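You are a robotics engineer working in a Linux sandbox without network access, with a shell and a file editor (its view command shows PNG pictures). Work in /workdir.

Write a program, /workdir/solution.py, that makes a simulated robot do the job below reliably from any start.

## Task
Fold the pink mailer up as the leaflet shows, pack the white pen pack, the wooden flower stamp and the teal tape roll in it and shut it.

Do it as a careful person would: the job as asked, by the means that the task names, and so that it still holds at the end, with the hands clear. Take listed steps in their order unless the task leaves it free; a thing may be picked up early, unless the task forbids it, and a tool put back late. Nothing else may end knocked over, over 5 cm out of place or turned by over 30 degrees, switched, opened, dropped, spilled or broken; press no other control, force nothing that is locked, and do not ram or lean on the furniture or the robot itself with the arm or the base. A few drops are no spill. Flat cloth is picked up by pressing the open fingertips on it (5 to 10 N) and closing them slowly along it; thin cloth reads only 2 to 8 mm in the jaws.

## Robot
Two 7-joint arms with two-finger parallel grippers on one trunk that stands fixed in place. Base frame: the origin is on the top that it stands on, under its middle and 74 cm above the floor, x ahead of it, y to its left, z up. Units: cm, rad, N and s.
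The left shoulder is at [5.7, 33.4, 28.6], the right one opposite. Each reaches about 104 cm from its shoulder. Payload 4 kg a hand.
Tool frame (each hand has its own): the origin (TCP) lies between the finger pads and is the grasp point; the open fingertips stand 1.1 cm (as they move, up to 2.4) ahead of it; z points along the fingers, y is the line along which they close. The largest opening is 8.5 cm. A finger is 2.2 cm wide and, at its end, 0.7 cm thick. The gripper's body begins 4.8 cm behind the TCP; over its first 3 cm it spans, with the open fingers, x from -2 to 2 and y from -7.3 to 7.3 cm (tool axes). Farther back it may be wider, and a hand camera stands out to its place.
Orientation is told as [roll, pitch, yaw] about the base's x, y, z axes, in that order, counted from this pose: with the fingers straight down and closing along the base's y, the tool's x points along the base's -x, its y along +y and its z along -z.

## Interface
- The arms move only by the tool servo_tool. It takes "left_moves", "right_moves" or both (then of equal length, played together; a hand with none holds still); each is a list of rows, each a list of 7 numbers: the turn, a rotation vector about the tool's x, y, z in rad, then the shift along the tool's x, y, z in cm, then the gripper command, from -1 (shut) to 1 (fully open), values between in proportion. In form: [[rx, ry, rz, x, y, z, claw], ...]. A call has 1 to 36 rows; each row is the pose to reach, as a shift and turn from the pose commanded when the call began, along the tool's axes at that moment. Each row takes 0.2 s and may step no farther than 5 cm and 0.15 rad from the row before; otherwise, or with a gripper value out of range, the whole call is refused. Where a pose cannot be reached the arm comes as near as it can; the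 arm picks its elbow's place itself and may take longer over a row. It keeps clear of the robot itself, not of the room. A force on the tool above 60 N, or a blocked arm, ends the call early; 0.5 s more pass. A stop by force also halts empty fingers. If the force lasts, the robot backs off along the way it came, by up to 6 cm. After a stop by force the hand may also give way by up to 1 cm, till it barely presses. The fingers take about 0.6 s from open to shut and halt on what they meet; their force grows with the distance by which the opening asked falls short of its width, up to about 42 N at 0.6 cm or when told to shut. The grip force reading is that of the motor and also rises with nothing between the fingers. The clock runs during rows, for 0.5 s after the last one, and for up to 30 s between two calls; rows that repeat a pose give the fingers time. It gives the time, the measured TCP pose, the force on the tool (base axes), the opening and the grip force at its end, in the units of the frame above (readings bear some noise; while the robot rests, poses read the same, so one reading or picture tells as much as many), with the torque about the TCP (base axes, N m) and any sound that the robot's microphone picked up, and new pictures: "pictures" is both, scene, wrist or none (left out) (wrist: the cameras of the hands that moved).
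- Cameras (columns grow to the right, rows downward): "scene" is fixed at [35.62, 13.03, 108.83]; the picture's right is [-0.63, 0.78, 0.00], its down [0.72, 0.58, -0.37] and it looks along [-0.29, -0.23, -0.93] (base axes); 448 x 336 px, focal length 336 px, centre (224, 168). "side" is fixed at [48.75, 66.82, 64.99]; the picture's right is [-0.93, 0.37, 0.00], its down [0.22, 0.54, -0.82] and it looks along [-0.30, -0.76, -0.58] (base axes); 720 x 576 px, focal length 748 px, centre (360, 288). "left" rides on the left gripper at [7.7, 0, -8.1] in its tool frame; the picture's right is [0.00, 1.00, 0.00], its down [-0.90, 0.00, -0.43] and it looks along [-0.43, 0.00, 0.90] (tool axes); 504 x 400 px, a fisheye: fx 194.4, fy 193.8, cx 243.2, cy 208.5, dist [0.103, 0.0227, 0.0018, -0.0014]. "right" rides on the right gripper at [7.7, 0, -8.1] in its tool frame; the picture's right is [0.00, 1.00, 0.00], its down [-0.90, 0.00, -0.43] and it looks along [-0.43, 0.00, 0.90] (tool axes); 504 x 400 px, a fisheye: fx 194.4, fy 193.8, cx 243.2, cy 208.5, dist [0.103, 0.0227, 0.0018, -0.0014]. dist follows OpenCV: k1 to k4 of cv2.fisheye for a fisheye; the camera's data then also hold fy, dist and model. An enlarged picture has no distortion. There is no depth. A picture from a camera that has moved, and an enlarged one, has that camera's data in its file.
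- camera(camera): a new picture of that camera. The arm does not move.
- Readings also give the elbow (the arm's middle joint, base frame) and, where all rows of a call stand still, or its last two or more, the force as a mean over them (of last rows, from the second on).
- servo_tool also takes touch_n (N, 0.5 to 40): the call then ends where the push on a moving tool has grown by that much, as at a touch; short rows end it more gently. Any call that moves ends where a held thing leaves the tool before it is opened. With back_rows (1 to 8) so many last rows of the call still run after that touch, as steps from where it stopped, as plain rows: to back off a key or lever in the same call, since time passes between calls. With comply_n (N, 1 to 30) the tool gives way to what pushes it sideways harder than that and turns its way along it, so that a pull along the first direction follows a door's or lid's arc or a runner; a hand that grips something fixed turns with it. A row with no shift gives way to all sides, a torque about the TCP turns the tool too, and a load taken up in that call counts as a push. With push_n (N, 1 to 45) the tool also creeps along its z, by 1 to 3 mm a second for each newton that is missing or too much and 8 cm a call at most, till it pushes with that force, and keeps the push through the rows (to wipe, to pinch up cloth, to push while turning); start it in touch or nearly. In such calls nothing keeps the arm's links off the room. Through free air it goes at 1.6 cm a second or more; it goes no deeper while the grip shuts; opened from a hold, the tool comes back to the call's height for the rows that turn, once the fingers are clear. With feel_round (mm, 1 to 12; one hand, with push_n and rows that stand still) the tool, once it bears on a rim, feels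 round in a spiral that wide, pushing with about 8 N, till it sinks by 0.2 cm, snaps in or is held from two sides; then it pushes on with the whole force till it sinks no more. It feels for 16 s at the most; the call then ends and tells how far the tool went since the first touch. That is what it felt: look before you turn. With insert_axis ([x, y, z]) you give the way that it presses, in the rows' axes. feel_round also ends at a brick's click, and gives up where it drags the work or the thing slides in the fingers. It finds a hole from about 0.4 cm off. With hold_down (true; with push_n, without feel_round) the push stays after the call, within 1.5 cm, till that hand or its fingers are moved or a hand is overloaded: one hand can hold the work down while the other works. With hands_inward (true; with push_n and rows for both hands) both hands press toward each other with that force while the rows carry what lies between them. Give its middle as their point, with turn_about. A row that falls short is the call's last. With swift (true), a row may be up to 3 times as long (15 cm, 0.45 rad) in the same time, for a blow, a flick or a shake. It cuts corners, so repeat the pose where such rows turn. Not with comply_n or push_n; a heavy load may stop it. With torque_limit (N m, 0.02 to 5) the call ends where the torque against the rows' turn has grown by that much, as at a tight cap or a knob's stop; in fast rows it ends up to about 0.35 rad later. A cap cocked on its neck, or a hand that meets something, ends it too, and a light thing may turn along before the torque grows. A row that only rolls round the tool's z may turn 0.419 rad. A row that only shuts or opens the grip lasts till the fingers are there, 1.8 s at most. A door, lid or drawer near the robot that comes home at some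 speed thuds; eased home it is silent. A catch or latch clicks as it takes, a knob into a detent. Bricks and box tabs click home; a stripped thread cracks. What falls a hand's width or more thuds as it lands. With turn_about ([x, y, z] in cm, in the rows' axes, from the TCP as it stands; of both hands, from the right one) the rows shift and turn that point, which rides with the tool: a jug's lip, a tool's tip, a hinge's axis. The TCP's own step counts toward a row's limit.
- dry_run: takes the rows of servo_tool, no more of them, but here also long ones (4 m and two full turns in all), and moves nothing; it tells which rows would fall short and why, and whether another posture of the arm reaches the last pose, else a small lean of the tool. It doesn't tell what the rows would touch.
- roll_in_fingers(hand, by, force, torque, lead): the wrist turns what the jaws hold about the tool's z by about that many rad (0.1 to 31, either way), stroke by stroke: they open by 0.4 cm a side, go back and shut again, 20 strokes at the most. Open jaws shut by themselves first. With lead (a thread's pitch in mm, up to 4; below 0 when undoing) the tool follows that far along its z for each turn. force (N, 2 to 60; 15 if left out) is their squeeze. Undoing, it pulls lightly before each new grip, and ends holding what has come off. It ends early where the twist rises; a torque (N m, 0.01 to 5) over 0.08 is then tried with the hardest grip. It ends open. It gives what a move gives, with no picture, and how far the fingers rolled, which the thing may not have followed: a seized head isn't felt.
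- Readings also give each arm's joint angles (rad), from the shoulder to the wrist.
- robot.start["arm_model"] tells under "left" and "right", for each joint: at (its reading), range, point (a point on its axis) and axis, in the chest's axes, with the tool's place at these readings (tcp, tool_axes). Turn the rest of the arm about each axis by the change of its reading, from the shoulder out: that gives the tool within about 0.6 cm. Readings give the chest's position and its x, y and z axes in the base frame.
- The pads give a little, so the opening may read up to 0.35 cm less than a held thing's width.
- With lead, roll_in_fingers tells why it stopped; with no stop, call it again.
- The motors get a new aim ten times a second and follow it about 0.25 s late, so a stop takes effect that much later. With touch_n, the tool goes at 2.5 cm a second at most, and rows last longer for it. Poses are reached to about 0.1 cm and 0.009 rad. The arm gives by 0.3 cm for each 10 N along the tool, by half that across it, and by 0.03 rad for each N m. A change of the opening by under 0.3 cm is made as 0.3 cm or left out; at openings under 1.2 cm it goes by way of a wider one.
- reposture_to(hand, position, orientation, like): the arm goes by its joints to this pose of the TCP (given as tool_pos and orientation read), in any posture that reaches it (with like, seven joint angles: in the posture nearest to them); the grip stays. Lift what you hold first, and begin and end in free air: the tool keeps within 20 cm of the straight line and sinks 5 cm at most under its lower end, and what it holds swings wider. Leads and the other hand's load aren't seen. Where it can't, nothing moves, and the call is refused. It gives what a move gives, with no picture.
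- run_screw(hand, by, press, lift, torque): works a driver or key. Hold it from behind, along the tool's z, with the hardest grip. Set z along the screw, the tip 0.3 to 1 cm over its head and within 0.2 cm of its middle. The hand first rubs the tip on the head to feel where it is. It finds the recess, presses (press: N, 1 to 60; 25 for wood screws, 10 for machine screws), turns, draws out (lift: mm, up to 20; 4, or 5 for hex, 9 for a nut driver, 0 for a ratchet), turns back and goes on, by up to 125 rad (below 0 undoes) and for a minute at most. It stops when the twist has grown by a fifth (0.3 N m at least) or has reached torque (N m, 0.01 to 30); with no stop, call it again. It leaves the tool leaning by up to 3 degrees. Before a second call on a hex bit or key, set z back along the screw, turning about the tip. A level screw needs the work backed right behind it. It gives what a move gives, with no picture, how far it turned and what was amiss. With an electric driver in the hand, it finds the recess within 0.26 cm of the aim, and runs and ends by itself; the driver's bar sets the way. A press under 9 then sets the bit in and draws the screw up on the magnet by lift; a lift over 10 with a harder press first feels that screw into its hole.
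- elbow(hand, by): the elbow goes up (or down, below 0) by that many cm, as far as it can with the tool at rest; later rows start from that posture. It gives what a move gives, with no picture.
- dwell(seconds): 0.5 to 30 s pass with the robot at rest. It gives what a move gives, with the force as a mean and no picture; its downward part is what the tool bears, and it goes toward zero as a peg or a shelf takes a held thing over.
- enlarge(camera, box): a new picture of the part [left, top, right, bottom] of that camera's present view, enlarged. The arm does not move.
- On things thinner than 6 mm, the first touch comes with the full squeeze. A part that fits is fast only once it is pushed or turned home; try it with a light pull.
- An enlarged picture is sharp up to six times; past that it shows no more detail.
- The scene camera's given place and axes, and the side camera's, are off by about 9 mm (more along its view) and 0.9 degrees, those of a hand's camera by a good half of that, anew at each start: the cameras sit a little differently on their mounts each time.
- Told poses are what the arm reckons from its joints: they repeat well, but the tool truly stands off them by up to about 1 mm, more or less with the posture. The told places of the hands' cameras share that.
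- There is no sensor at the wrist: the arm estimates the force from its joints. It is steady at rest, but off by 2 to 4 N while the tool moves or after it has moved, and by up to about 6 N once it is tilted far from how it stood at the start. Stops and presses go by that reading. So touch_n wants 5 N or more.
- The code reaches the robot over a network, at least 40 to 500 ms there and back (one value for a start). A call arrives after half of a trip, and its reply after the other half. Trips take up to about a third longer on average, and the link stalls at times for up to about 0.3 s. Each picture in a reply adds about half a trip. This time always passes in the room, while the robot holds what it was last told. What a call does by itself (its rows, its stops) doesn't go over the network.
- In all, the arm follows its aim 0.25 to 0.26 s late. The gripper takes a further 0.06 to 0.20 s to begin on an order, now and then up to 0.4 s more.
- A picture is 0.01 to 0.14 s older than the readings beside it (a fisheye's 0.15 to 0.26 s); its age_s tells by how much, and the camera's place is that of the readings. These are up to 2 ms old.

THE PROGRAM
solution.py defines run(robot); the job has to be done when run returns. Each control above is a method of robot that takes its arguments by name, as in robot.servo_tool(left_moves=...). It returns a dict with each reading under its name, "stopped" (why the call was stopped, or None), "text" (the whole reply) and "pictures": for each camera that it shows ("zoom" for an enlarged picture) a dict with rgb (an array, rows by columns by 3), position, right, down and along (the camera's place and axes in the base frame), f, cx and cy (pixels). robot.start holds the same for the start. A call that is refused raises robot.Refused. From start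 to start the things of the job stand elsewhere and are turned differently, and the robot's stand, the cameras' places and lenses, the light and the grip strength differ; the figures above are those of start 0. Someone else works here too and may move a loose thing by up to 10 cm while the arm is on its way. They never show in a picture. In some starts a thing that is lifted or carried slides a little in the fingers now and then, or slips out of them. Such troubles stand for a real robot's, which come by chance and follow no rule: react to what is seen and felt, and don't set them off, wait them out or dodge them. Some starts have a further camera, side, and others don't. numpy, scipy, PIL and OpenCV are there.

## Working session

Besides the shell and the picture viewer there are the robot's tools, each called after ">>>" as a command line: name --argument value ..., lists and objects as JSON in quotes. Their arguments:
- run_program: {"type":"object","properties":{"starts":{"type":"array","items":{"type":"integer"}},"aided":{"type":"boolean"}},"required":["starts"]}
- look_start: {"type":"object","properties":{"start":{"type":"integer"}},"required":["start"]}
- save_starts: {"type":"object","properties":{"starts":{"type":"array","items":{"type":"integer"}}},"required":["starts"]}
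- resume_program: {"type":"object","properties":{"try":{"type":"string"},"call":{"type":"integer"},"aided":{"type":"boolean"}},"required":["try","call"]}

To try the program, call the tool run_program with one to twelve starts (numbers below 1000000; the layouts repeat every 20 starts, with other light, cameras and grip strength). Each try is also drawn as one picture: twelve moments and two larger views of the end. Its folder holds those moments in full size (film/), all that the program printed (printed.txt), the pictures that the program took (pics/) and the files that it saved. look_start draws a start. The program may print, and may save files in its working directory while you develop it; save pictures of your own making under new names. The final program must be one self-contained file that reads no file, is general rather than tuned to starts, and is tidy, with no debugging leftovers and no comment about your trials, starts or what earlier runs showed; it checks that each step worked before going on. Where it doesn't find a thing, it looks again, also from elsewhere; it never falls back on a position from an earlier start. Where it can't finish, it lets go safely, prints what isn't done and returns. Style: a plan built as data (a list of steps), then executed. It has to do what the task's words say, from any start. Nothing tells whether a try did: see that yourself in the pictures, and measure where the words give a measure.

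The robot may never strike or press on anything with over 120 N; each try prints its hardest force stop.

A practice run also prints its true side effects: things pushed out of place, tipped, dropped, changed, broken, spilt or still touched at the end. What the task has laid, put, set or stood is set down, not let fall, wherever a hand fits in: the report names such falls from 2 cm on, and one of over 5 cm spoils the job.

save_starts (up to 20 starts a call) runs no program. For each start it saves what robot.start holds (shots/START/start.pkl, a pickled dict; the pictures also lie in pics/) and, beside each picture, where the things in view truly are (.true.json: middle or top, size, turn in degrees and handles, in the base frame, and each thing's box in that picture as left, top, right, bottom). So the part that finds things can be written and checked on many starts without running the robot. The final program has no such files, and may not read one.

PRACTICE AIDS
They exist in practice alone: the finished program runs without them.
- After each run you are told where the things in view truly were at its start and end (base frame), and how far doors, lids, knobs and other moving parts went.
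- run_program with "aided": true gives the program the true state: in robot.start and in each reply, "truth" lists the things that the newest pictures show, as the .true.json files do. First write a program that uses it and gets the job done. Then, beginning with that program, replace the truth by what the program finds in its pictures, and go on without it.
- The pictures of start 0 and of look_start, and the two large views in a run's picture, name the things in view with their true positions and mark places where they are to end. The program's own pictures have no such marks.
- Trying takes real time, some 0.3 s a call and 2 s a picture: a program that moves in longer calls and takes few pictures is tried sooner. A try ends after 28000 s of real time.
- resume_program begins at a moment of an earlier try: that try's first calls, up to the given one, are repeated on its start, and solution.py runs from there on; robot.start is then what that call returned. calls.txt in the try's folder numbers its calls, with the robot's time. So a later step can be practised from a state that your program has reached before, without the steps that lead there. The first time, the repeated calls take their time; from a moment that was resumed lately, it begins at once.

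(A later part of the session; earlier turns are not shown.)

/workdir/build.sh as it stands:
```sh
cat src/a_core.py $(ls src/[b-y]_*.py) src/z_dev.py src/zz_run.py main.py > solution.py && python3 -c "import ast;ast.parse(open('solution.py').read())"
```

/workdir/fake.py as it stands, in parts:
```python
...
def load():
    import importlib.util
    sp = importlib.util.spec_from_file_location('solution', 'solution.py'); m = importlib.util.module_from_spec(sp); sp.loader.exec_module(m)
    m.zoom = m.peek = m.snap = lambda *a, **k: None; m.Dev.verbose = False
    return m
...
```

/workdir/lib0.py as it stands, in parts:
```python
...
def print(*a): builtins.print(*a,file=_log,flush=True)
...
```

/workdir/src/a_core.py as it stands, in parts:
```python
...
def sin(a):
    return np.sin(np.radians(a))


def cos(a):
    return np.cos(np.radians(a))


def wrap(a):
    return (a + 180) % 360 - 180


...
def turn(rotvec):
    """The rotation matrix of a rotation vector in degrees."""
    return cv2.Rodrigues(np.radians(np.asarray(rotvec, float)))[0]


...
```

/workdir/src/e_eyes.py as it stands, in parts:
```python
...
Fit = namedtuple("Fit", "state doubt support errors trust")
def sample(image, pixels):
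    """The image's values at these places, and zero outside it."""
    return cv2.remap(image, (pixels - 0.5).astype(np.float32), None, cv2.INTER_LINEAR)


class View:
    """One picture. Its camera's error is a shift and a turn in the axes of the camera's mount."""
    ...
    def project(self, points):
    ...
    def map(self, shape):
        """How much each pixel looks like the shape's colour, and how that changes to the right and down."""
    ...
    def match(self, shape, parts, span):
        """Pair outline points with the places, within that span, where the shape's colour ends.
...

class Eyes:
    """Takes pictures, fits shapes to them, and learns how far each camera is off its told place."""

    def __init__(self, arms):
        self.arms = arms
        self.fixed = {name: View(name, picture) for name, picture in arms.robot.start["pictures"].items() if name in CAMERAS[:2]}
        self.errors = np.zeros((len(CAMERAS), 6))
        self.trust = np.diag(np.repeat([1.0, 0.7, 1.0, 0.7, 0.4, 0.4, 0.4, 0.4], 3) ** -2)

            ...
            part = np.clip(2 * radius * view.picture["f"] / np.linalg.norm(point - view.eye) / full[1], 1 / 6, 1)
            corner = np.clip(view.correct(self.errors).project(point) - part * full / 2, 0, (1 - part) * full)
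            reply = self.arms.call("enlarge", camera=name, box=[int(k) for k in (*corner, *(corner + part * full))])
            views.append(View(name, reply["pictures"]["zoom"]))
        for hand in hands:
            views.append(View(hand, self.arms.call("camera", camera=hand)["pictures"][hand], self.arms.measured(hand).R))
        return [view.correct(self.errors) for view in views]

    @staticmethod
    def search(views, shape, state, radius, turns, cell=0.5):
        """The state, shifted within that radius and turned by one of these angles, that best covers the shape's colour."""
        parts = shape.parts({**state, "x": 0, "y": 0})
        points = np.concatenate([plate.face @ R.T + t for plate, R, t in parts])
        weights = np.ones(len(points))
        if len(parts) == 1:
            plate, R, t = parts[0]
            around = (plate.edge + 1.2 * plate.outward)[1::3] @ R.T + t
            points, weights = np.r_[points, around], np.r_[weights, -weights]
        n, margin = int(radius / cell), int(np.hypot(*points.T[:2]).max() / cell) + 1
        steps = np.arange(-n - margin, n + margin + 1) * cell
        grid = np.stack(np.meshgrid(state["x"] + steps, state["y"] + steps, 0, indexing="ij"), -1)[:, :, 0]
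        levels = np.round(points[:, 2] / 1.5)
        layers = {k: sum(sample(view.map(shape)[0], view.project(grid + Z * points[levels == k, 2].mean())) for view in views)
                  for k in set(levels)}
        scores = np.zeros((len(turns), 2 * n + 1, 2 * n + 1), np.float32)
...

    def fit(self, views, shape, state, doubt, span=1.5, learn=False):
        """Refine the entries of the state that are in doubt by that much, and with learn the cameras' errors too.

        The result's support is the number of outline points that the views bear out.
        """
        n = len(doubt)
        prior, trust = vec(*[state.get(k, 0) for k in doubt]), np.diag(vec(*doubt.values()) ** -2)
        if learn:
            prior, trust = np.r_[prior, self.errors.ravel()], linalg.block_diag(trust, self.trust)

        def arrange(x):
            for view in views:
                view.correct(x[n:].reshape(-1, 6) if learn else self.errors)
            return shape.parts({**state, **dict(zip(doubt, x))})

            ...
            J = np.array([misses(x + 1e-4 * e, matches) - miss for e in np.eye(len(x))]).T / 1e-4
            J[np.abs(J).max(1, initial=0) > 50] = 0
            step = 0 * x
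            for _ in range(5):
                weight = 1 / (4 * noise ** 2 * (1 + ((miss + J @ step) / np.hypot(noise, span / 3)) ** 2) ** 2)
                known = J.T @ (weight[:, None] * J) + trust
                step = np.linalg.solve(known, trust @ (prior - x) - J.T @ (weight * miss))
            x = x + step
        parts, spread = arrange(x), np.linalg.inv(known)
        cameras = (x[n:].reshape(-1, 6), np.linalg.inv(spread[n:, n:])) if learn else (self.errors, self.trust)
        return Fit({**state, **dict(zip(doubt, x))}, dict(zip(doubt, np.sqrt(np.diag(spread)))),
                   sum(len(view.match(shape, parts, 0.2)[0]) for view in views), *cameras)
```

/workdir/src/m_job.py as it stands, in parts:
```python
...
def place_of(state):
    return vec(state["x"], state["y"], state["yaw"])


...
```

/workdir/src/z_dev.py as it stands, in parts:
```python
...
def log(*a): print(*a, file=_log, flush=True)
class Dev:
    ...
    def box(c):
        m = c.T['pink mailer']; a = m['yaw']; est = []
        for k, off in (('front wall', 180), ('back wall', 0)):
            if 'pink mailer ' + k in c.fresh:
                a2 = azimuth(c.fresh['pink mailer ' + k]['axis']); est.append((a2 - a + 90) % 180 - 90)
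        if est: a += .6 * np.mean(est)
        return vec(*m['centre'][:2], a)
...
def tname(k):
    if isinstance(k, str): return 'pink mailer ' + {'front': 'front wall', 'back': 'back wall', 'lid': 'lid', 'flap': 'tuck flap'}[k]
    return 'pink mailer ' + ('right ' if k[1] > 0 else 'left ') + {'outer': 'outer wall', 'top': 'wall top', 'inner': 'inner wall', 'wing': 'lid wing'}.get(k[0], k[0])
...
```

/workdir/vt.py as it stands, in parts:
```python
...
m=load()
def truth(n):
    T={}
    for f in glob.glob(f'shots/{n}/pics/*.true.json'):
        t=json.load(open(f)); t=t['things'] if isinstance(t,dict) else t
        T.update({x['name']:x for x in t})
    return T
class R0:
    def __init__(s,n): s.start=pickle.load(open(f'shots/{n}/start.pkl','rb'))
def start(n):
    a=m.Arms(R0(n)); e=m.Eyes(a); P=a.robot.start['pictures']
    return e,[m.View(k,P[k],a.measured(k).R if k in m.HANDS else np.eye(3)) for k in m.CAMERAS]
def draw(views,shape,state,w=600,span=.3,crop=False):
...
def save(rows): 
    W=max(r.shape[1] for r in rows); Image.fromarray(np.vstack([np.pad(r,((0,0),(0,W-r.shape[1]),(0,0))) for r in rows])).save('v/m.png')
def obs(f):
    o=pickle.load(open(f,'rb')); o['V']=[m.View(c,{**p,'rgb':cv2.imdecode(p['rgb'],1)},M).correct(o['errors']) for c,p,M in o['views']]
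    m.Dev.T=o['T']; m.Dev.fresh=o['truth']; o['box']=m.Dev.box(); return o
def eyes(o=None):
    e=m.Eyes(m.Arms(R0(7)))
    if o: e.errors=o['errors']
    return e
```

```bash
cd /workdir && awk '/== 6 /,0' runs/054_start9/log.txt | cut -c1-150 | sed 's/stopped in row//; s/the held thing left the tool.*/LEFT/'
```

```text
== 6 fold in the first back ear #119 190s
#121 197s L(5.9,3.1,1.2|0.0) F(3,-3,3) d(-0.1,0.3,1|0) bw=75 lbe=-15 rbe=154 rfe=92
#122 202s L(5.9,3.1,1.2|0.0) F(2,-3,2) R(-6.1,-5.0,4.0|0.3) F(-1,-1,4) d(-0.1,0.3,1|0) bw=74
#123 204s L(17.1,0.0,3.0|0.0) F(-0,-2,1) d(-0.0,0.2,1|0) rbe=89
  see#127 n=686 1.5s err(0.13,-0.07,-0.4) rbe=91~1/89
== 7 right the back wall for the first end #127 204s
#128 210s L(8.0,12.0,14.0|0.0) F(1,-2,3) d(0.0,0.1,0|0) rfe-
#129 213s L(7.5,9.0,14.0|0.0) F(1,-1,4) d(0.1,0.0,-0|0) bw=87 l=3
#130 215s L(13.0,-0.1,18.4|0.0) F(-0,-1,3) d(0.1,0.0,-0|0) rfe=92 rbe-
  see#134 n=605 1.1s err(0.09,-0.03,-0.0) bw=89~0/87
== 8 roll the first side wall over its ears #134 215s
#135 219s L(27.6,-0.5,2.6|0.0) F(-0,0,4) d(0.0,0.1,0|0) 
#136 220s R(-6.9,-5.2,5.1|0.3) F(0,0,5) d(-0.3,0.0,-0|8) bw=86 low=3 lwt=5 l=2
#137 221s L(22.9,-0.5,2.3|0.0) F(1,-1,3) d(-0.3,0.0,-0|8) rfe-
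#138 223s R(-6.2,-5.1,4.0|0.3) F(-2,0,4) d(-0.1,0.2,1|0) bw=85 riw=7 row=12 rwt=8 low- lwt-
  see#142 n=616 1.2s err(0.19,0.03,-0.4) rbe=96~1/? row=13~0/12
#143 228s L(15.1,-0.5,9.2|7.3) F(2,-1,3) d(-0.1,0.2,0|0) rbe=89 rfe=92 riw=4 row=74 rwt=5 l-
#144 229s L(7.0,-0.5,5.8|7.3) F(2,-2,4) d(-0.1,0.1,0|0) l=2 rbe=91 riw=12 row=90 rwt=67 lbe-
#145 230s L(6.9,-0.5,5.0|6.1) F(2,-2,3) d(-0.1,0.2,0|0) bw=84 rbe=90 riw=9 rwt=90
#146 231s L(7.2,0.0,4.3|5.1) F(1,-2,3) d(-0.1,0.2,0|0) bw=85 riw=23 rwt=95
#147 232s L(7.6,0.7,3.7|3.6) F(-1,-2,4) d(-0.1,0.3,1|0) riw=47 rwt=96 l-
#148 234s L(8.0,1.4,3.0|3.0) F(-2,-4,3) d(-0.1,0.2,0|0) riw=61 rwt=95
#149 235s L(8.1,2.2,2.3|2.7) F(0,-1,10) d(-0.1,0.2,0|0) riw=68 rwt=94
#150 237s L(9.0,2.2,2.6|1.0) F(-2,-0,-3) d(0.0,0.2,0|1) lbe=-15 rfe=90 riw=109 rwt=72
#151 238s L(8.9,2.2,1.4|1.0) F(0,-1,1) d(-0.1,0.2,0|0) bw=88 riw=97 rwt=83 >> heard: click |  4 (left hand): the held thing left the too
#152 239s L(8.9,2.2,1.4|1.0) F(1,0,6) d(-0.1,0.2,0|0) 
#153 240s L(9.0,2.2,2.3|3.0) F(0,-2,-0) d(-0.1,0.2,0|0) riw=96
#154 241s L(9.0,2.2,10.4|3.0) F(-2,1,2) d(-0.1,0.2,0|0) bw-
  see#158 n=491 1.4s err(0.14,-0.09,-0.3) rfe=85~1/90 rbe=96~2/90 row=89~0/90 riw=90~4/96
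== 9 hold the front wall up for the second end #158 241s
#159 244s R(-6.0,-5.1,4.1|3.2) F(-0,-0,-1) d(0.1,0.2,0|0) 
#160 246s R(-6.8,-5.1,11.1|3.2) F(-0,-1,-1) d(0.1,0.2,0|0) lbe-
#161 247s R(-8.0,-18.7,17.8|3.2) F(0,0,-1) d(0.1,0.2,0|0) bw=89
#162 249s rep right 0.01 
  see#167 n=513 0.6s err(0.14,-0.11,-0.2) rfe=84~6/90 riw=90~4/96
#168 254s L(6.2,-5.2,4.0|3.3) F(0,-1,1) d(0.1,0.2,0|0) 
#169 255s L(6.2,-5.2,3.9|0.3) F(0,-1,0) d(0.0,-0.1,-1|0) 
#170 260s L(19.2,2.2,4.0|0.3) F(0,-3,1) d(11.4,4.1,26|1) fw=89
#171 260s L(6.2,-5.2,4.0|0.3) F(-1,-2,1) d(0.0,0.0,-0|1) 
  see#175 n=637 1.2s err(0.19,-0.10,-0.1) fw=91~0/89 rfe=84~2/90 rbe=84~2/90 riw=90~4/96
== 10 fold in the second front ear #175 260s
#177 267s R(-5.9,-2.6,1.1|0.0) F(-1,-0,-0) d(0.1,0.1,0|1) fw=90 lbe=-15 lfe=159
#178 272s L(6.4,-5.0,4.0|0.3) F(1,-2,0) R(-5.9,-2.6,1.1|0.0) F(-1,-0,0) d(0.1,0.1,0|1) 
#179 274s R(-17.0,0.0,3.1|0.0) F(-0,-0,0) d(0.1,0.2,0|1) lfe=92 bw-
  see#183 n=614 1.2s err(0.17,-0.11,-0.1) rfe=83~2/90 rbe=83~2/90 riw=90~4/96 lfe=92~1/92
== 11 fold in the second back ear #183 274s
#185 281s R(-5.9,3.1,1.1|0.0) F(-1,-3,1) d(0.2,0.2,-1|1) bw=89 lbe=160
#186 286s L(6.4,-5.0,4.0|0.3) F(-3,1,3) R(-5.9,3.1,1.2|0.0) F(-1,-3,0) d(0.3,0.2,-0|1) 
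#187 288s R(-17.0,0.1,3.0|0.0) F(1,1,-0) d(0.1,0.1,0|1) lbe=93 bw-
  see#191 n=652 1.6s err(0.17,-0.14,-0.2) rfe=82~2/90 rbe=83~2/90 riw=91~4/96 lbe=93~1/93
== 12 right the back wall for the second end #191 288s
== 13 roll the second side wall over its ears #191 288s
#192 291s R(-27.6,-0.5,2.7|0.0) F(0,-1,-0) d(0.3,0.1,0|1) bw=89 lbe- lfe-
#193 293s L(7.1,-5.0,5.0|0.3) F(-2,-1,3) d(0.5,0.2,0|9) fw=89
#194 294s R(-22.9,-0.5,2.4|0.0) F(-1,-1,0) d(0.4,0.2,0|9) 
#195 296s L(6.4,-5.0,4.0|0.3) F(-0,-1,4) d(0.2,0.1,0|1) fw=90 liw=6 low=13 lwt=7
  see#199 n=664 1.4s err(0.22,-0.10,-0.3) rfe=83~2/90 rbe=83~2/90 riw=89~4/96 low=20~0/12
#200 301s R(-15.1,-0.5,9.1|7.3) F(-1,-0,1) d(0.2,0.2,0|1) lfe=92 liw=4 low=73 lwt=5 bw-
#201 302s R(-7.0,-0.5,5.7|7.3) F(-1,-1,2) d(0.2,0.2,0|0) lbe=93 liw=12 low=90 lwt=67 rbe-
#202 303s R(-6.9,-0.5,5.0|6.4) F(-1,-1,1) d(0.1,0.1,0|0) liw=11 lwt=87
#203 304s R(-7.2,0.0,4.3|5.1) F(-1,-0,2) d(0.1,0.2,-0|0) lbe=92 liw=20 lwt=99
#204 305s R(-7.7,0.7,3.7|3.8) F(1,-2,1) d(0.1,0.1,0|0) liw=42
#205 306s R(-8.0,1.4,2.9|2.7) F(1,-2,1) d(0.1,0.1,0|0) lfe=91 liw=60
#206 308s R(-8.0,2.1,2.2|2.8) F(1,-2,7) d(0.1,0.1,1|0) lbe=91 lfe=90 liw=67 lwt=95 rbe=90
#207 309s R(-9.0,2.2,2.7|0.9) F(-0,-3,-4) d(0.0,0.1,0|1) lbe=90 liw=108 lwt=72
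#208 311s R(-8.9,2.1,1.4|1.0) F(1,-3,-1) d(0.1,0.1,0|0) liw=96 lwt=84 >> heard: click |  4 (right hand): LEFT
#209 312s R(-8.9,2.1,1.3|1.0) F(0,-5,3) d(0.1,0.1,1|0) liw=95 lwt=85
#210 313s R(-9.0,2.2,2.2|3.0) F(1,-3,-3) d(0.1,0.1,1|0) 
#211 314s R(-9.0,2.2,10.3|3.0) F(-0,-1,-2) d(0.1,0.1,1|0) lfe-
  see#215 n=470 1.3s err(0.15,-0.06,-0.0) rfe=85~2/90 rbe=84~2/90 riw=91~4/96 lfe=84~1/? low=89~0/90 liw=90~4/95
== 14 set the open box ready #215 314s
#216 318s R(-27.6,-10.6,17.9|3.0) F(-1,-2,-1) d(0.1,0.1,-0|0) bw=89 lfe=90 lbe- low- lwt-
#217 320s L(2.7,-5.0,3.9|0.3) F(-1,-2,2) d(-2.7,0.9,-8|0) 
#218 321s L(6.3,-5.0,4.1|3.2) F(-0,-1,2) d(0.1,0.1,0|0) 
#219 322s L(7.0,-5.0,11.1|3.2) F(-1,-1,1) d(0.1,0.1,0|0) lwt=85 lfe- liw-
  see#223 n=658 0.4s err(0.04,-0.07,-0.2) rfe=83~2/90 rbe=85~2/90 riw=90~4/96
== 15 pack the wooden flower stamp #223 322s
#234 329s L(25.6,2.9,2.0|7.0) F(-0,-2,2) d(0.1,0.0,0|0) 
#235 330s L(25.6,3.1,1.6|5.0) F(-0,-2,2) d(0.1,0.0,0|0) 
#236 331s L(25.6,3.1,5.7|5.0) F(-0,-1,2) d(0.1,0.0,0|0) 
  see#240 n=692 0.4s err(0.16,-0.08,-0.2) rfe=81~1/90 rbe=80~1/90 riw=87~4/96
#245 337s L(2.6,2.9,3.7|5.0) F(-1,-0,2) d(0.1,0.1,0|1) lbe=90 liw=95 lwt-
#246 338s L(2.7,2.8,1.5|5.0) F(-1,-2,2) d(0.1,0.1,0|1) low=90
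#247 340s L(2.6,2.8,1.6|5.6) F(-0,-2,2) d(0.1,0.1,0|0) 
#248 341s L(2.7,-3.0,11.4|5.6) F(-2,0,-1) d(0.1,0.1,0|0) lwt=85 lbe- liw- low-
  see#252 n=728 0.4s err(0.10,-0.09,-0.2) rfe=83~2/90 rbe=82~2/90 riw=90~4/96
== 16 pack the teal tape roll #256 341s
#267 349s L(28.0,-5.0,2.0|6.4) F(-1,-1,3) d(0.1,0.1,0|0) lfe=90 bw-
#268 350s L(27.9,-5.0,1.6|4.3) F(-1,-1,3) d(0.1,0.1,0|0) 
#269 351s L(27.9,-5.1,5.7|4.3) F(-1,-2,0) d(0.1,0.1,0|0) 
  see#273 n=760 0.5s err(0.19,-0.11,-0.2) rfe=83~2/90 rbe=81~2/90 riw=84~4/96 lfe=80~2/90
#278 358s L(-3.1,2.6,3.6|4.3) F(-2,-3,-0) d(0.1,0.2,0|0) bw=89 lbe=90 liw=95 low=90 rfe- row- rwt-
#279 359s L(-3.1,2.6,1.4|4.3) F(-1,-1,4) d(0.1,0.2,0|0) row=90
#280 360s L(-3.1,2.6,1.5|5.0) F(-1,-1,4) d(0.1,0.2,0|0) 
#281 362s L(-3.1,-3.0,11.3|5.0) F(-1,-2,0) d(0.1,0.2,0|0) rwt=83 rbe- riw- row-
  see#285 n=761 0.4s err(0.17,-0.10,-0.2) lfe=79~2/90 lbe=81~2/90 liw=81~4/95
== 17 pack the white pen pack #289 362s
#300 374s R(30.5,20.0,2.0|6.4) F(-0,-1,-1) d(0.1,0.2,0|0) rbe=90 rfe=90 riw=96 row=90 fw- lbe- lfe- liw- low- lwt-
#301 375s R(30.5,20.0,1.6|4.3) F(-0,-1,-1) d(0.1,0.2,0|0) 
#302 376s R(30.5,20.0,5.6|4.3) F(-1,-1,-2) d(0.1,0.2,0|0) 
  see#306 n=563 0.4s err(-0.02,0.08,-0.1) rfe=79~2/90 rbe=82~3/90 riw=80~4/96
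#311 383s R(4.2,-1.5,6.0|4.3) F(1,-0,-0) d(-0.1,-0.0,0|1) fw=90 liw=95 lwt=85
#312 385s R(4.1,-1.5,3.9|4.3) F(1,-1,6) d(-0.1,-0.0,0|0) l=-2
#313 386s R(4.1,-1.4,4.0|5.0) F(1,-0,-0) d(-0.1,-0.2,-1|0) fw=89 l=-4
#314 388s R(4.1,-3.0,13.7|5.0) F(-1,-1,-0) d(-0.1,-0.2,-0|0) l=-3 liw-
  see#318 n=617 0.4s err(0.24,-0.02,-0.4) rfe=79~1/90 rbe=79~1/90 riw=80~4/96
== 18 fold in the first wing #322 388s
#323 392s R(-22.1,-15.3,18.1|5.0) F(-0,0,-0) d(0.0,0.2,0|0) lbe=90 lfe=90 liw=95 low=90 rbe- rfe- riw- row-
  see#328 n=540 0.4s err(0.25,-0.06,-0.3) rfe=82~2/90 rbe=79~3/90 riw=82~4/96
#329 396s L(6.2,-5.1,3.9|3.1) F(-1,-3,2) d(0.1,0.2,0|0) rbe=90 rfe=90 riw=96 row=90 lbe- low- lwt-
#330 398s L(6.2,-5.0,3.9|0.3) F(0,-0,3) d(0.1,0.1,0|0) fw=90 liw=94 l=-2
#331 400s L(9.8,-4.1,3.9|0.3) F(-1,-2,3) d(3.1,0.2,8|0) 
#332 401s L(6.2,-5.1,3.9|0.3) F(-0,-1,4) d(0.1,0.1,-0|0) 
  see#336 n=609 1.4s err(0.26,-0.07,-0.0) fw=92~0/90 rfe=84~2/90 rbe=81~2/90 riw=82~4/96 lfe=85~1/90 liw=79~4/94
#338 410s rep right 0.05 
#340 416s R(-4.2,2.4,13.2|0.0) F(-1,-2,-1) d(0.2,0.2,0|0) llw=152 lwt=85 l=-3 bw- lfe-
#341 420s L(6.2,-4.9,3.9|0.3) F(-1,-1,2) R(-4.3,2.4,13.2|0.0) F(-1,-2,-1) d(0.2,0.2,0|0) 
#342 423s R(-13.8,-0.4,13.2|0.0) F(-0,0,-1) d(0.1,0.2,0|0) bw=90 llw=88 low=90 liw- l-
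  see#346 n=696 1.3s err(0.20,0.09,-0.2) rfe=85~2/90 rbe=84~2/90 riw=83~4/96 liw=81~4/94 llw=86~0/88
== 19 fold in the second wing #346 423s
#347 426s L(6.1,-4.9,4.0|3.2) F(-1,0,1) d(-0.1,0.1,0|0) 
#348 427s L(6.8,-4.9,11.0|3.2) F(-2,1,1) d(-0.1,0.1,0|0) l=-2 bw-
#349 428s L(16.0,-8.0,14.1|2.9) F(-1,-2,1) d(-0.1,0.1,0|0) lbe=90 lfe=90 liw=94 fw- rbe- riw-
#351 434s rep right 0.08 
  see#357 n=753 0.4s err(0.17,-0.02,-0.2) lbe=83~2/90 liw=81~4/94
#358 440s R(-9.7,-0.3,7.4|7.1) F(-1,1,5) d(0.1,0.2,0|0) bw=90 fw=90 rfe- row-
#359 442s R(-9.7,-0.4,7.3|7.3) F(-0,1,30) d(0.1,0.2,0|0) lwt=86
  see#363 n=635 0.3s err(0.21,-0.07,-0.1) lbe=84~2/90 liw=80~4/94
#365 448s rep left 0.03 
#367 454s L(4.3,2.4,13.2|0.0) F(1,-3,2) d(0.1,0.2,0|1) liw=93 l=-3 riw=95 rlw=153 rwt=85 bw- fw-
#368 458s L(4.3,2.4,13.2|0.0) F(1,-3,1) R(-9.7,-0.4,7.3|7.3) F(-1,1,29) d(0.1,0.2,0|1) rlw=152
#369 461s L(13.9,-0.4,13.2|0.0) F(-2,1,3) d(0.1,0.2,0|0) fw=90 rlw=88 row=90 riw-
  see#373 n=711 1.2s err(0.18,0.07,0.2) lfe=84~2/90 lbe=82~2/90 liw=83~3/93 rlw=89~1/88
== 20 crease the flap #373 461s
#375 467s L(4.5,5.3,21.7|6.0) F(-1,-3,4) d(-0.0,0.2,-0|0) bw=90 row- rwt-
#376 468s L(4.5,5.2,21.8|0.3) F(-2,-2,0) d(-0.0,0.2,-0|0) l-
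#377 471s L(4.5,7.3,18.4|0.3) F(-1,-3,7) d(-0.0,0.2,-0|0) bw=86 l=-26 tf=88
#378 473s L(4.5,7.3,18.4|0.3) F(-1,-3,6) R(-9.8,-0.3,7.3|7.3) F(-1,1,29) d(-0.0,0.2,0|0) 
#379 474s L(4.5,1.3,20.1|0.3) F(-1,-3,1) d(-0.0,0.2,-0|0) bw=90 l=3 tf=50
#380 476s L(4.5,1.2,20.1|2.5) F(-2,-4,1) d(-0.0,0.2,-0|0) tf=48 l-
#381 477s L(4.5,0.0,25.4|0.0) F(-1,-3,2) d(-0.0,0.2,-0|0) 
  see#385 n=596 2.5s err(0.22,-0.06,0.2) lbe=82~2/90 liw=87~4/93 l=1~1/-0 tf=48~1/48
== 21 shut the lid #385 477s
#386 482s L(1.8,5.8,23.8|5.0) F(-2,-2,1) d(0.2,0.2,-0|0) 
#387 487s L(1.9,-2.0,9.6|5.0) F(-1,-1,2) d(0.2,0.2,-0|0) llw=89 l=58 rlw=89 rwt=84 tf=110 bw-
#388 490s L(1.7,-5.7,6.9|5.0) F(-2,-1,2) d(0.2,0.2,-0|0) fw=89 l=91 rfe=90 tf=89 rlw-
#389 494s L(1.7,-5.7,6.9|5.0) F(-1,-0,2) R(-9.8,-0.3,7.2|7.4) F(-3,1,29) d(0.2,0.2,-0|0) 
#390 495s L(1.7,-5.8,8.4|5.0) F(-0,-4,1) d(0.2,0.2,-0|0) 
#391 497s L(1.8,-5.7,17.3|5.0) F(-1,-1,0) d(0.2,0.2,-0|0) bw=91 rfe-
#392 498s R(-9.7,-0.2,8.7|7.0) F(-0,-1,0) d(0.2,0.2,-0|0)  >>  1 (right hand): LEFT
#393 498s R(-9.7,-0.3,9.7|7.0) F(-1,-1,0) d(0.2,0.2,-0|0) 
#394 500s L(17.6,-9.9,20.1|5.0) F(-4,-1,2) d(0.2,0.2,-0|0) rlw=89 rwt-
#395 501s R(-27.0,-11.5,18.6|7.0) F(1,-1,-0) d(0.2,0.2,-0|0) rbe=90 rfe=90 riw=95 row=90 rwt=84 bw- lbe- liw- llw- low-
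  see#399 n=795 1.6s err(0.20,-0.12,-0.1) rfe=84~1/90 rbe=82~2/90 riw=89~6/95 lfe=85~3/90 l=89~0/91
== END 399
real 1199.0949084758759
```

```bash
cd /workdir && cat > t2.py <<'E'
from vt import *
import sys
o=obs(sys.argv[1]); st=dict(o['state']); print({k:round(v,1) for k,v in st.items()})
true={**st, **{k:o['T'][m.tname(k)]['now'] for k in m.FOLDS if k!='floor' and m.tname(k) in o['truth']}}
print({k:round(v,1) for k,v in true.items()})
save([draw(o['V'],m.Mailer,st,w=480),draw(o['V'],m.Mailer,true,w=480)])
E
python3 t2.py runs/054_start0/o126_box.pkl
```

```text
{'x': np.float64(27.7), 'y': np.float64(-19.4), 'yaw': np.float64(77.5), 'front': np.float64(90.2), 'back': np.float64(91.4), ('front ear', 1): np.float64(95.8), ('back ear', 1): np.float64(-4.1)}
{'x': np.float64(27.7), 'y': np.float64(-19.4), 'yaw': np.float64(77.5), 'front': 90.2, 'back': 71.5, ('front ear', 1): 92.4, ('back ear', 1): 89.0, ('outer', 1): 0.0, ('top', 1): 0.3, ('inner', 1): -0.0, ('outer', -1): 0.1, ('top', -1): -0.0, ('front ear', -1): -0.0, ('back ear', -1): -14.1}
```

View /workdir/v/m.png

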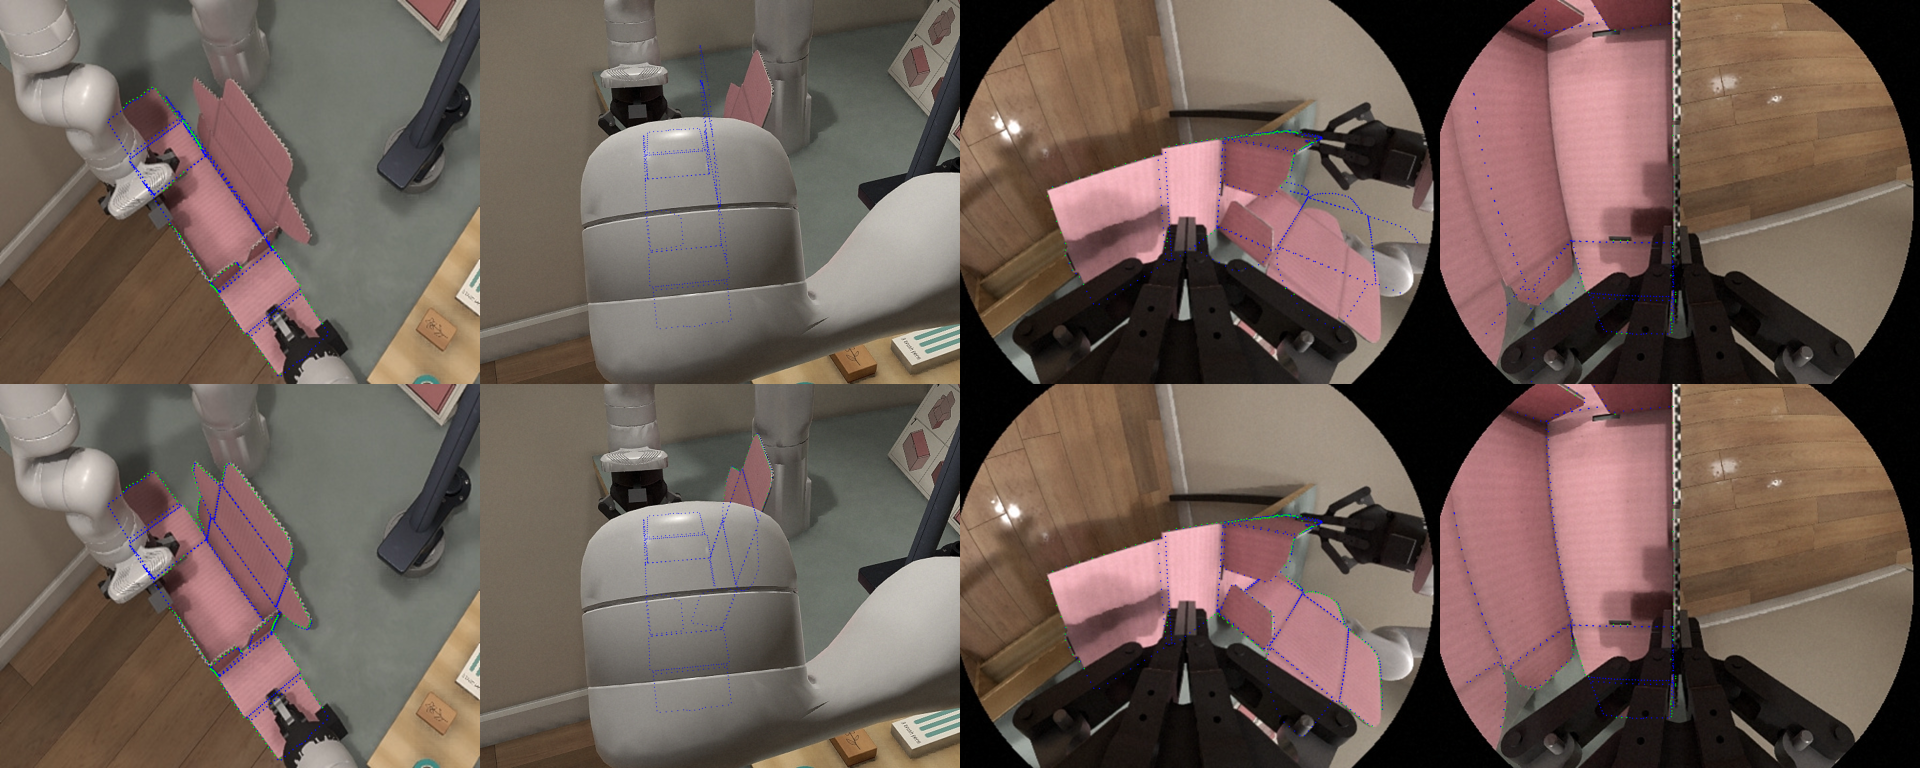

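```bash
cd /workdir && python3 - <<'E'
p='src/e_eyes.py'; s=open(p).read()
s=s.replace('''    def fit(self, views, shape, state, doubt, span=1.5, learn=False):''','''    @staticmethod
    def sweep(views, shape, state, name):
        """The state with that fold at the angle that the views bear out best. In doubt it stays as it is."""
        def worth(angle):
            return support(views, shape, {**state, name: angle}, 0.35) - min(abs(angle - state[name]) / 2, 14)

        return {**state, name: max([state[name], *np.arange(-15, 111, 2.5)], key=worth)}

    def fit(self, views, shape, state, doubt, span=1.5, learn=False):''')
s=s.replace('''class Eyes:''','''def support(views, shape, state, span=0.2):
    """The number of outline points that the views bear out."""
    parts = shape.parts(state)
    return sum(len(view.match(shape, parts, span)[0]) for view in views)


class Eyes:''')
s=s.replace('''        """Refine the entries of the state that are in doubt by that much, and with learn the cameras' errors too.

        The result's support is the number of outline points that the views bear out.
        """
''','''        """Refine the entries of the state that are in doubt by that much, and with learn the cameras' errors too."""
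''')
s=s.replace('''        parts, spread = arrange(x), np.linalg.inv(known)
''','''        arrange(x)
        state, spread = {**state, **dict(zip(doubt, x))}, np.linalg.inv(known)
''')
s=s.replace('''        return Fit({**state, **dict(zip(doubt, x))}, dict(zip(doubt, np.sqrt(np.diag(spread)))),
                   sum(len(view.match(shape, parts, 0.2)[0]) for view in views), *cameras)''','''        return Fit(state, dict(zip(doubt, np.sqrt(np.diag(spread)))), support(views, shape, state), *cameras)''')
open(p,'w').write(s)
E
sh build.sh; cat > t3.py <<'E'
from vt import *
import sys
noside=len(sys.argv)>2
for d in sorted(glob.glob(sys.argv[1])):
  print(d)
  for f in sorted(glob.glob(d+'/o*box.pkl')):
    o=obs(f); before,exp,a,k,held=o['info']; step=o['step']
    if step<2: continue
    V=[v for v in o['V'] if not(noside and v.index==1)]
    e=eyes(o); st={**before,**exp}; fast=set()
    for s,n in ((1,8),(-1,13)):
        if step>n:
            fast|={'front','back',*[(x,s) for x in ('front ear','back ear','outer','top','inner')]}
    st.update({x:89.5 for x in fast}); t0=time.time()
    st=e.fit(V,m.Mailer,st,{'x':3,'y':3,'yaw':10},1.0).state
    loose=[x for x in m.FOLDS if x in st and x not in fast]
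    for x in loose: st=e.sweep(V,m.Mailer,st,x)
    F=e.fit(V,m.Mailer,st,{**{x:4 for x in loose},'x':3,'y':3,'yaw':10},0.6)
    dd=m.place_of(F.state)-o['box']; s=f"{step:2d} {f[-12:-8]} n={F.support} {time.time()-t0:.1f}s ({dd[0]:.2f},{dd[1]:.2f},{m.wrap(dd[2]):.1f})"; bad=np.hypot(*dd[:2])>.3
    for x in loose:
        t=o['truth'].get(m.tname(x),{}).get('now'); short=''.join(w[0] for w in m.tname(x).split()[2:])
        if t is not None and abs(t-F.state[x])>4: s+=f' {short}={F.state[x]:.0f}/{t:.0f}'; bad=True
    if bad: print(s)
E
python3 t3.py 'runs/054*' > v/a.txt & python3 t3.py 'runs/054*' 1 > v/b.txt; wait; cat v/a.txt; echo NOSIDE; cat v/b.txt
```

```text
runs/054_start0
 4 o110 n=631 2.3s (0.02,-0.06,0.2) fw=95/90
 5 o118 n=529 3.1s (0.05,0.16,0.1) fw=95/90
 6 o126 n=592 4.7s (0.03,0.14,0.2) fw=95/90
runs/054_start14
 8 o157 n=539 6.8s (0.03,-0.02,-0.1) row=46/51 rwt=95/36 riw=8/72
runs/054_start2
runs/054_start9
 8 o158 n=486 7.0s (0.15,-0.09,-0.3) rwt=96/83 riw=90/96 rfe=98/90 rbe=102/90
13 o199 n=559 2.6s (0.14,-0.09,-0.2) low=20/12
13 o215 n=385 4.1s (0.30,-0.13,-0.1) lwt=1/85
NOSIDE
runs/054_start0
 4 o110 n=488 1.8s (0.01,0.36,0.3)
 5 o118 n=483 3.6s (0.05,0.16,0.1) fw=95/90
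 6 o126 n=541 3.5s (0.04,0.17,0.2) fw=95/90
runs/054_start14
 3 o077 n=512 1.7s (0.05,-0.02,0.3) fw=32/27
 8 o157 n=376 6.2s (0.00,-0.07,-0.2) row=35/51 rwt=90/36 riw=89/72
runs/054_start2
runs/054_start9
 5 o119 n=419 3.3s (0.11,-0.04,-0.2) rfe=97/93
 8 o142 n=421 4.5s (0.23,0.28,-0.5)
 8 o158 n=308 5.1s (0.07,-0.09,-0.3) rwt=17/83 riw=91/96 rfe=96/90 rbe=96/90
13 o199 n=404 2.0s (0.03,-0.22,0.3) low=20/12
13 o215 n=207 3.4s (-0.12,-0.07,0.1) lwt=91/85 liw=90/95
18 o336 n=284 0.2s (0.13,-0.28,-0.4)
19 o357 n=429 0.7s (-0.05,0.02,-0.0) llw=96/88
21 o399 n=625 2.2s (0.19,-0.10,-0.0) tf=84/89
```

```bash
cd /workdir && cat > t4.py <<'E'
from vt import *
ns=sorted(int(x.split('/')[1]) for x in glob.glob('shots/*'))
tiles=[]
for n in ns[:36]:
    T=truth(n); S=pickle.load(open(f'shots/{n}/start.pkl','rb')); P=S['pictures']
    if 'wooden flower stamp' not in T: print(n,'no stamp', list(P)); continue
    if 'side' not in P: print(n,'no side')
    cam='side' if 'side' in P else 'scene'
    v=m.View(cam,P[cam]); c=np.array(T['wooden flower stamp']['centre']); q=v.project(c); k=P[cam]['f']/np.linalg.norm(c-v.eye)
    im=cv2.getRectSubPix(P[cam]['rgb'],(int(56*k),int(36*k)),tuple(map(float,q))); im=cv2.resize(im,(320,206),interpolation=cv2.INTER_AREA); cv2.putText(im,str(n),(2,14),0,.5,(255,255,0)); tiles.append(im)
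while len(tiles)%6: tiles.append(tiles[0]*0)
save([np.hstack(tiles[i:i+6]) for i in range(0,len(tiles),6)])
print({k for n in ns for k in truth(n) if not k.startswith('pink')})
E
python3 t4.py
```

```text
{'teal tape roll', 'yellow t-shirt', 'order board', 'wooden flower stamp', 'white pen pack'}
```

View /workdir/v/m.png

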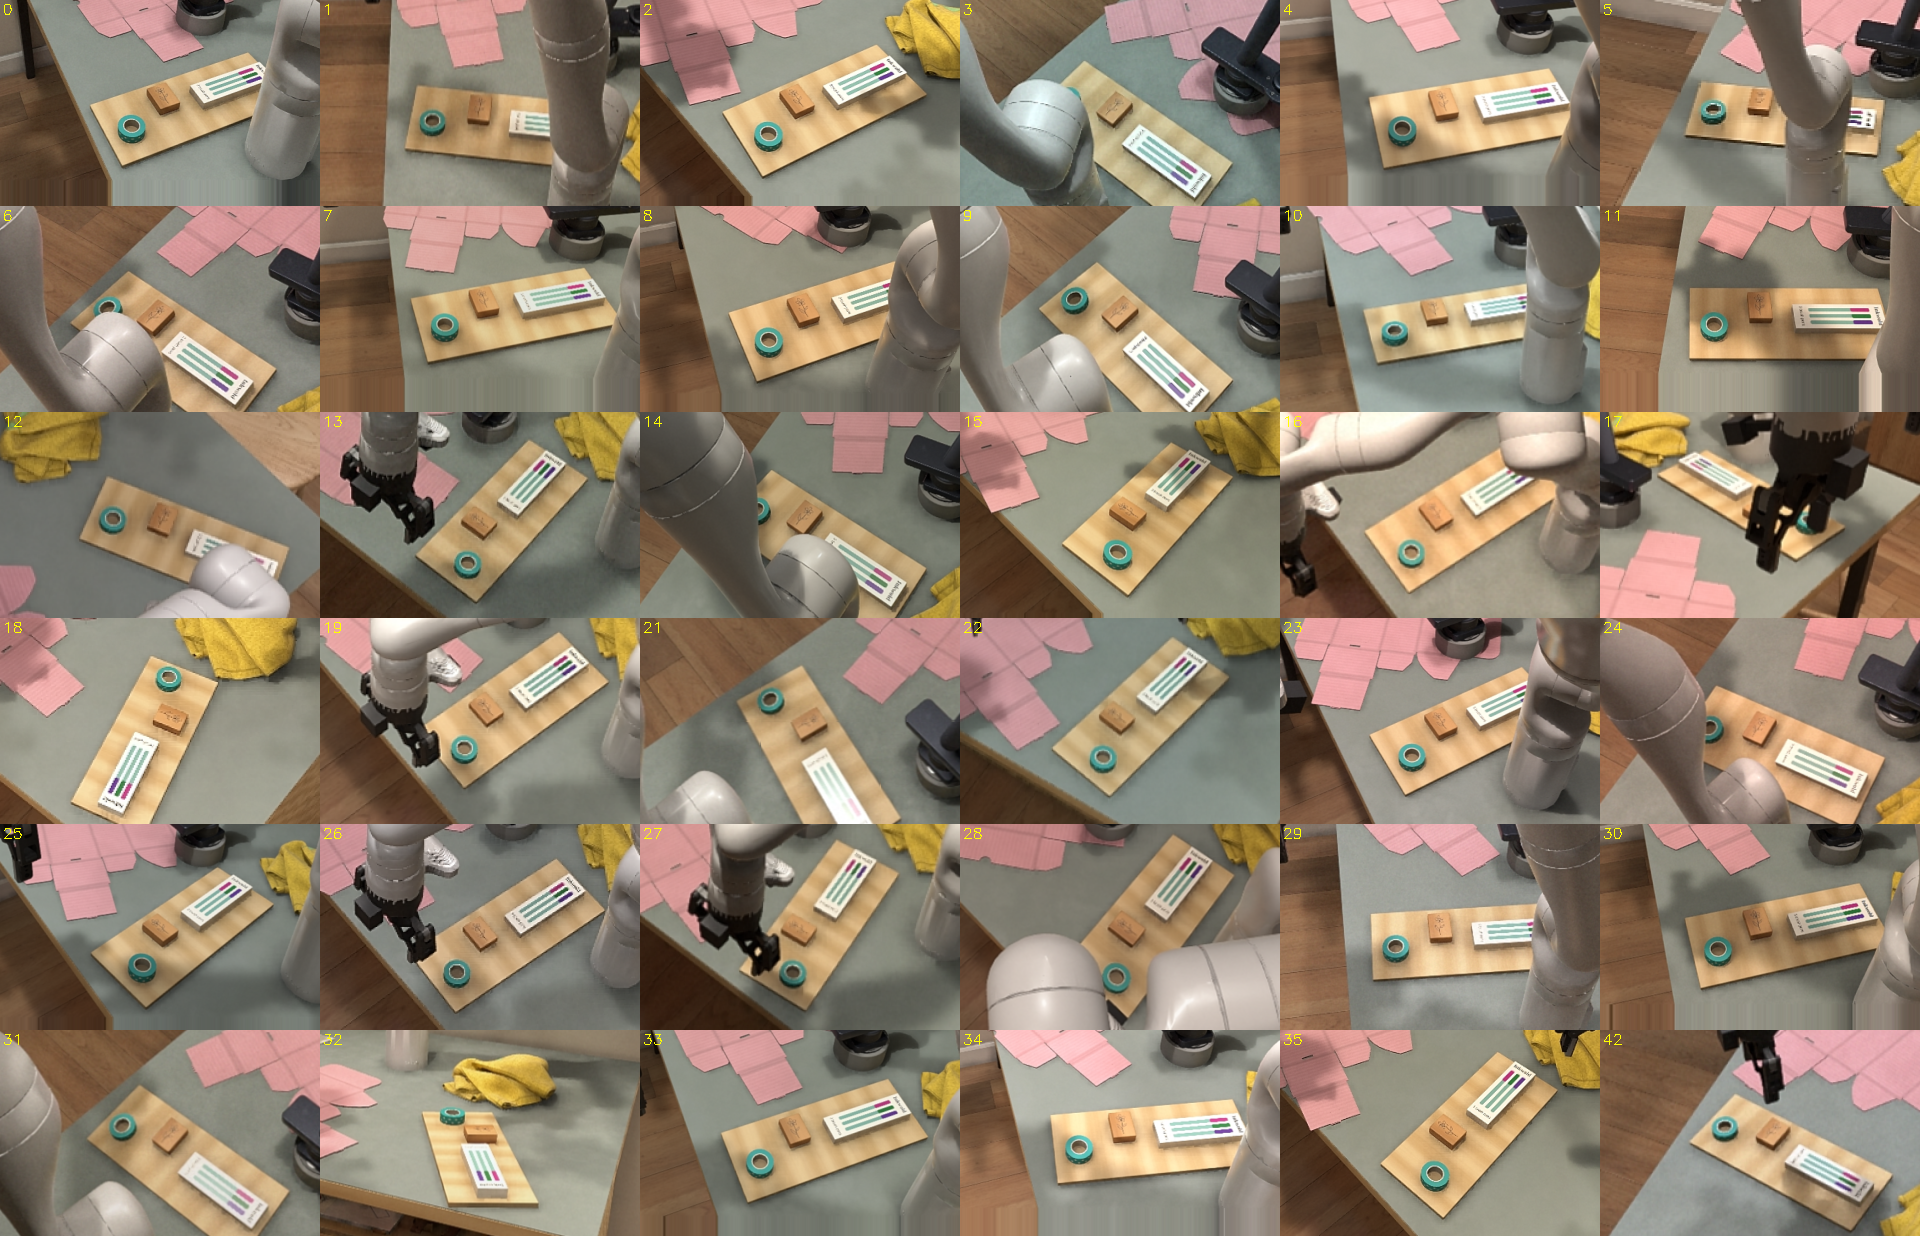

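```bash
cd /workdir && cat > t5.py <<'E'
from vt import *
rows=[]
fs=sorted(glob.glob('runs/054_start9/o*item.pkl')); tiles=[]
for i,f in enumerate(fs):
    o=obs(f); h=2 if i<8 else 3
    v=[v for v in o['V'] if v.index==h][0]; tiles.append(cv2.resize(v.picture['rgb'],(480,380)))
save([np.hstack(tiles[i:i+4]) for i in range(0,12,4)])
ns=sorted(int(x.split('/')[1]) for x in glob.glob('shots/*')); D={}
for n in ns:
    T=truth(n); S=pickle.load(open(f'shots/{n}/start.pkl','rb')); P=S['pictures']
    for cam in m.CAMERAS:
        v=m.View(cam,P[cam]); im=P[cam]['rgb'].astype(np.float32)
        seen={x['name'] for x in (lambda t:t['things'] if isinstance(t,dict) else t)(json.load(open(glob.glob(f'shots/{n}/pics/*{cam}.true.json')[0])))}
        if not {'wooden flower stamp','white pen pack','teal tape roll'}<=seen: continue
        def col(name,pts):
            t=T[name]; p=np.array(t['centre'])+np.array(pts)@m.turn(m.Z*(t['yaw']+90)).T
            c=np.median(m.sample(im,v.project(p)[None])[0],0)+5; return np.log(c[0]/c[1]),np.log(c[2]/c[1]),c[1]
        g=lambda a,b,z:[(x,y,z) for x in np.linspace(-a,a,7) for y in np.linspace(-b,b,7)]
        ring=lambda r,z:[(r*m.cos(a),r*m.sin(a),z) for a in range(0,360,10)]
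        r=dict(stamp=col('wooden flower stamp',g(1.6,1,.9)),board=col('teal tape roll',ring(4,-.8)),pen=col('white pen pack',g(6.5,1.5,.85)),tape=col('teal tape roll',ring(1.8,.8)),pink=col('pink mailer',g(8,8,0)),table=col('wooden flower stamp',[(x,y,-1.8) for x in (-13,13) for y in range(-8,8)]))
        r['s-b']=np.subtract(r['stamp'],r['board'])
        for k in r: D.setdefault((k,cam in m.HANDS),[]).append(r[k])
for k in sorted(D): print(k,len(D[k]),*[np.percentile(np.array(D[k])[:,i],[5,50,95]).round(2) for i in range(3)])
E
python3 t5.py
```

```text
('board', False) 80 [-0.03  0.17  0.23] [-0.37 -0.29 -0.15] [103.51 154.   193.99]
('board', True) 80 [0.   0.16 0.22] [-0.38 -0.3   0.  ] [  5.   177.34 233.34]
('pen', False) 80 [-0.08  0.02  0.16] [-0.25 -0.09 -0.01] [145.01 195.62 250.17]
('pen', True) 80 [-0.1   0.    0.05] [-0.12  0.    0.  ] [  5.     5.   255.87]
('pink', False) 80 [0.29 0.33 0.4 ] [-0.06 -0.01  0.04] [117.58 148.33 183.7 ]
('pink', True) 80 [0.   0.29 0.38] [-0.06  0.    0.02] [  5.   165.16 213.12]
('s-b', False) 80 [0.05 0.11 0.25] [-0.22 -0.09 -0.01] [-32.51  -7.75  35.38]
('s-b', True) 80 [-0.21  0.08  0.18] [-0.16 -0.03  0.35] [-187.88  -20.54    2.45]
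('stamp', False) 80 [0.19 0.27 0.34] [-0.47 -0.38 -0.3 ] [109.06 146.61 180.2 ]
('stamp', True) 80 [0.   0.24 0.33] [-0.47 -0.31  0.  ] [  5.   154.63 200.58]
('table', False) 80 [-0.06 -0.01  0.07] [-0.14 -0.08 -0.04] [ 96.49 140.78 164.52]
('table', True) 80 [-0.05  0.    0.03] [-0.13 -0.06  0.  ] [  5.   146.09 191.04]
('tape', False) 80 [-0.55 -0.06  0.18] [-0.32 -0.21 -0.09] [ 99.04 145.26 184.62]
('tape', True) 80 [-0.61 -0.22  0.  ] [-0.28 -0.14  0.  ] [  5.   165.55 214.41]
```

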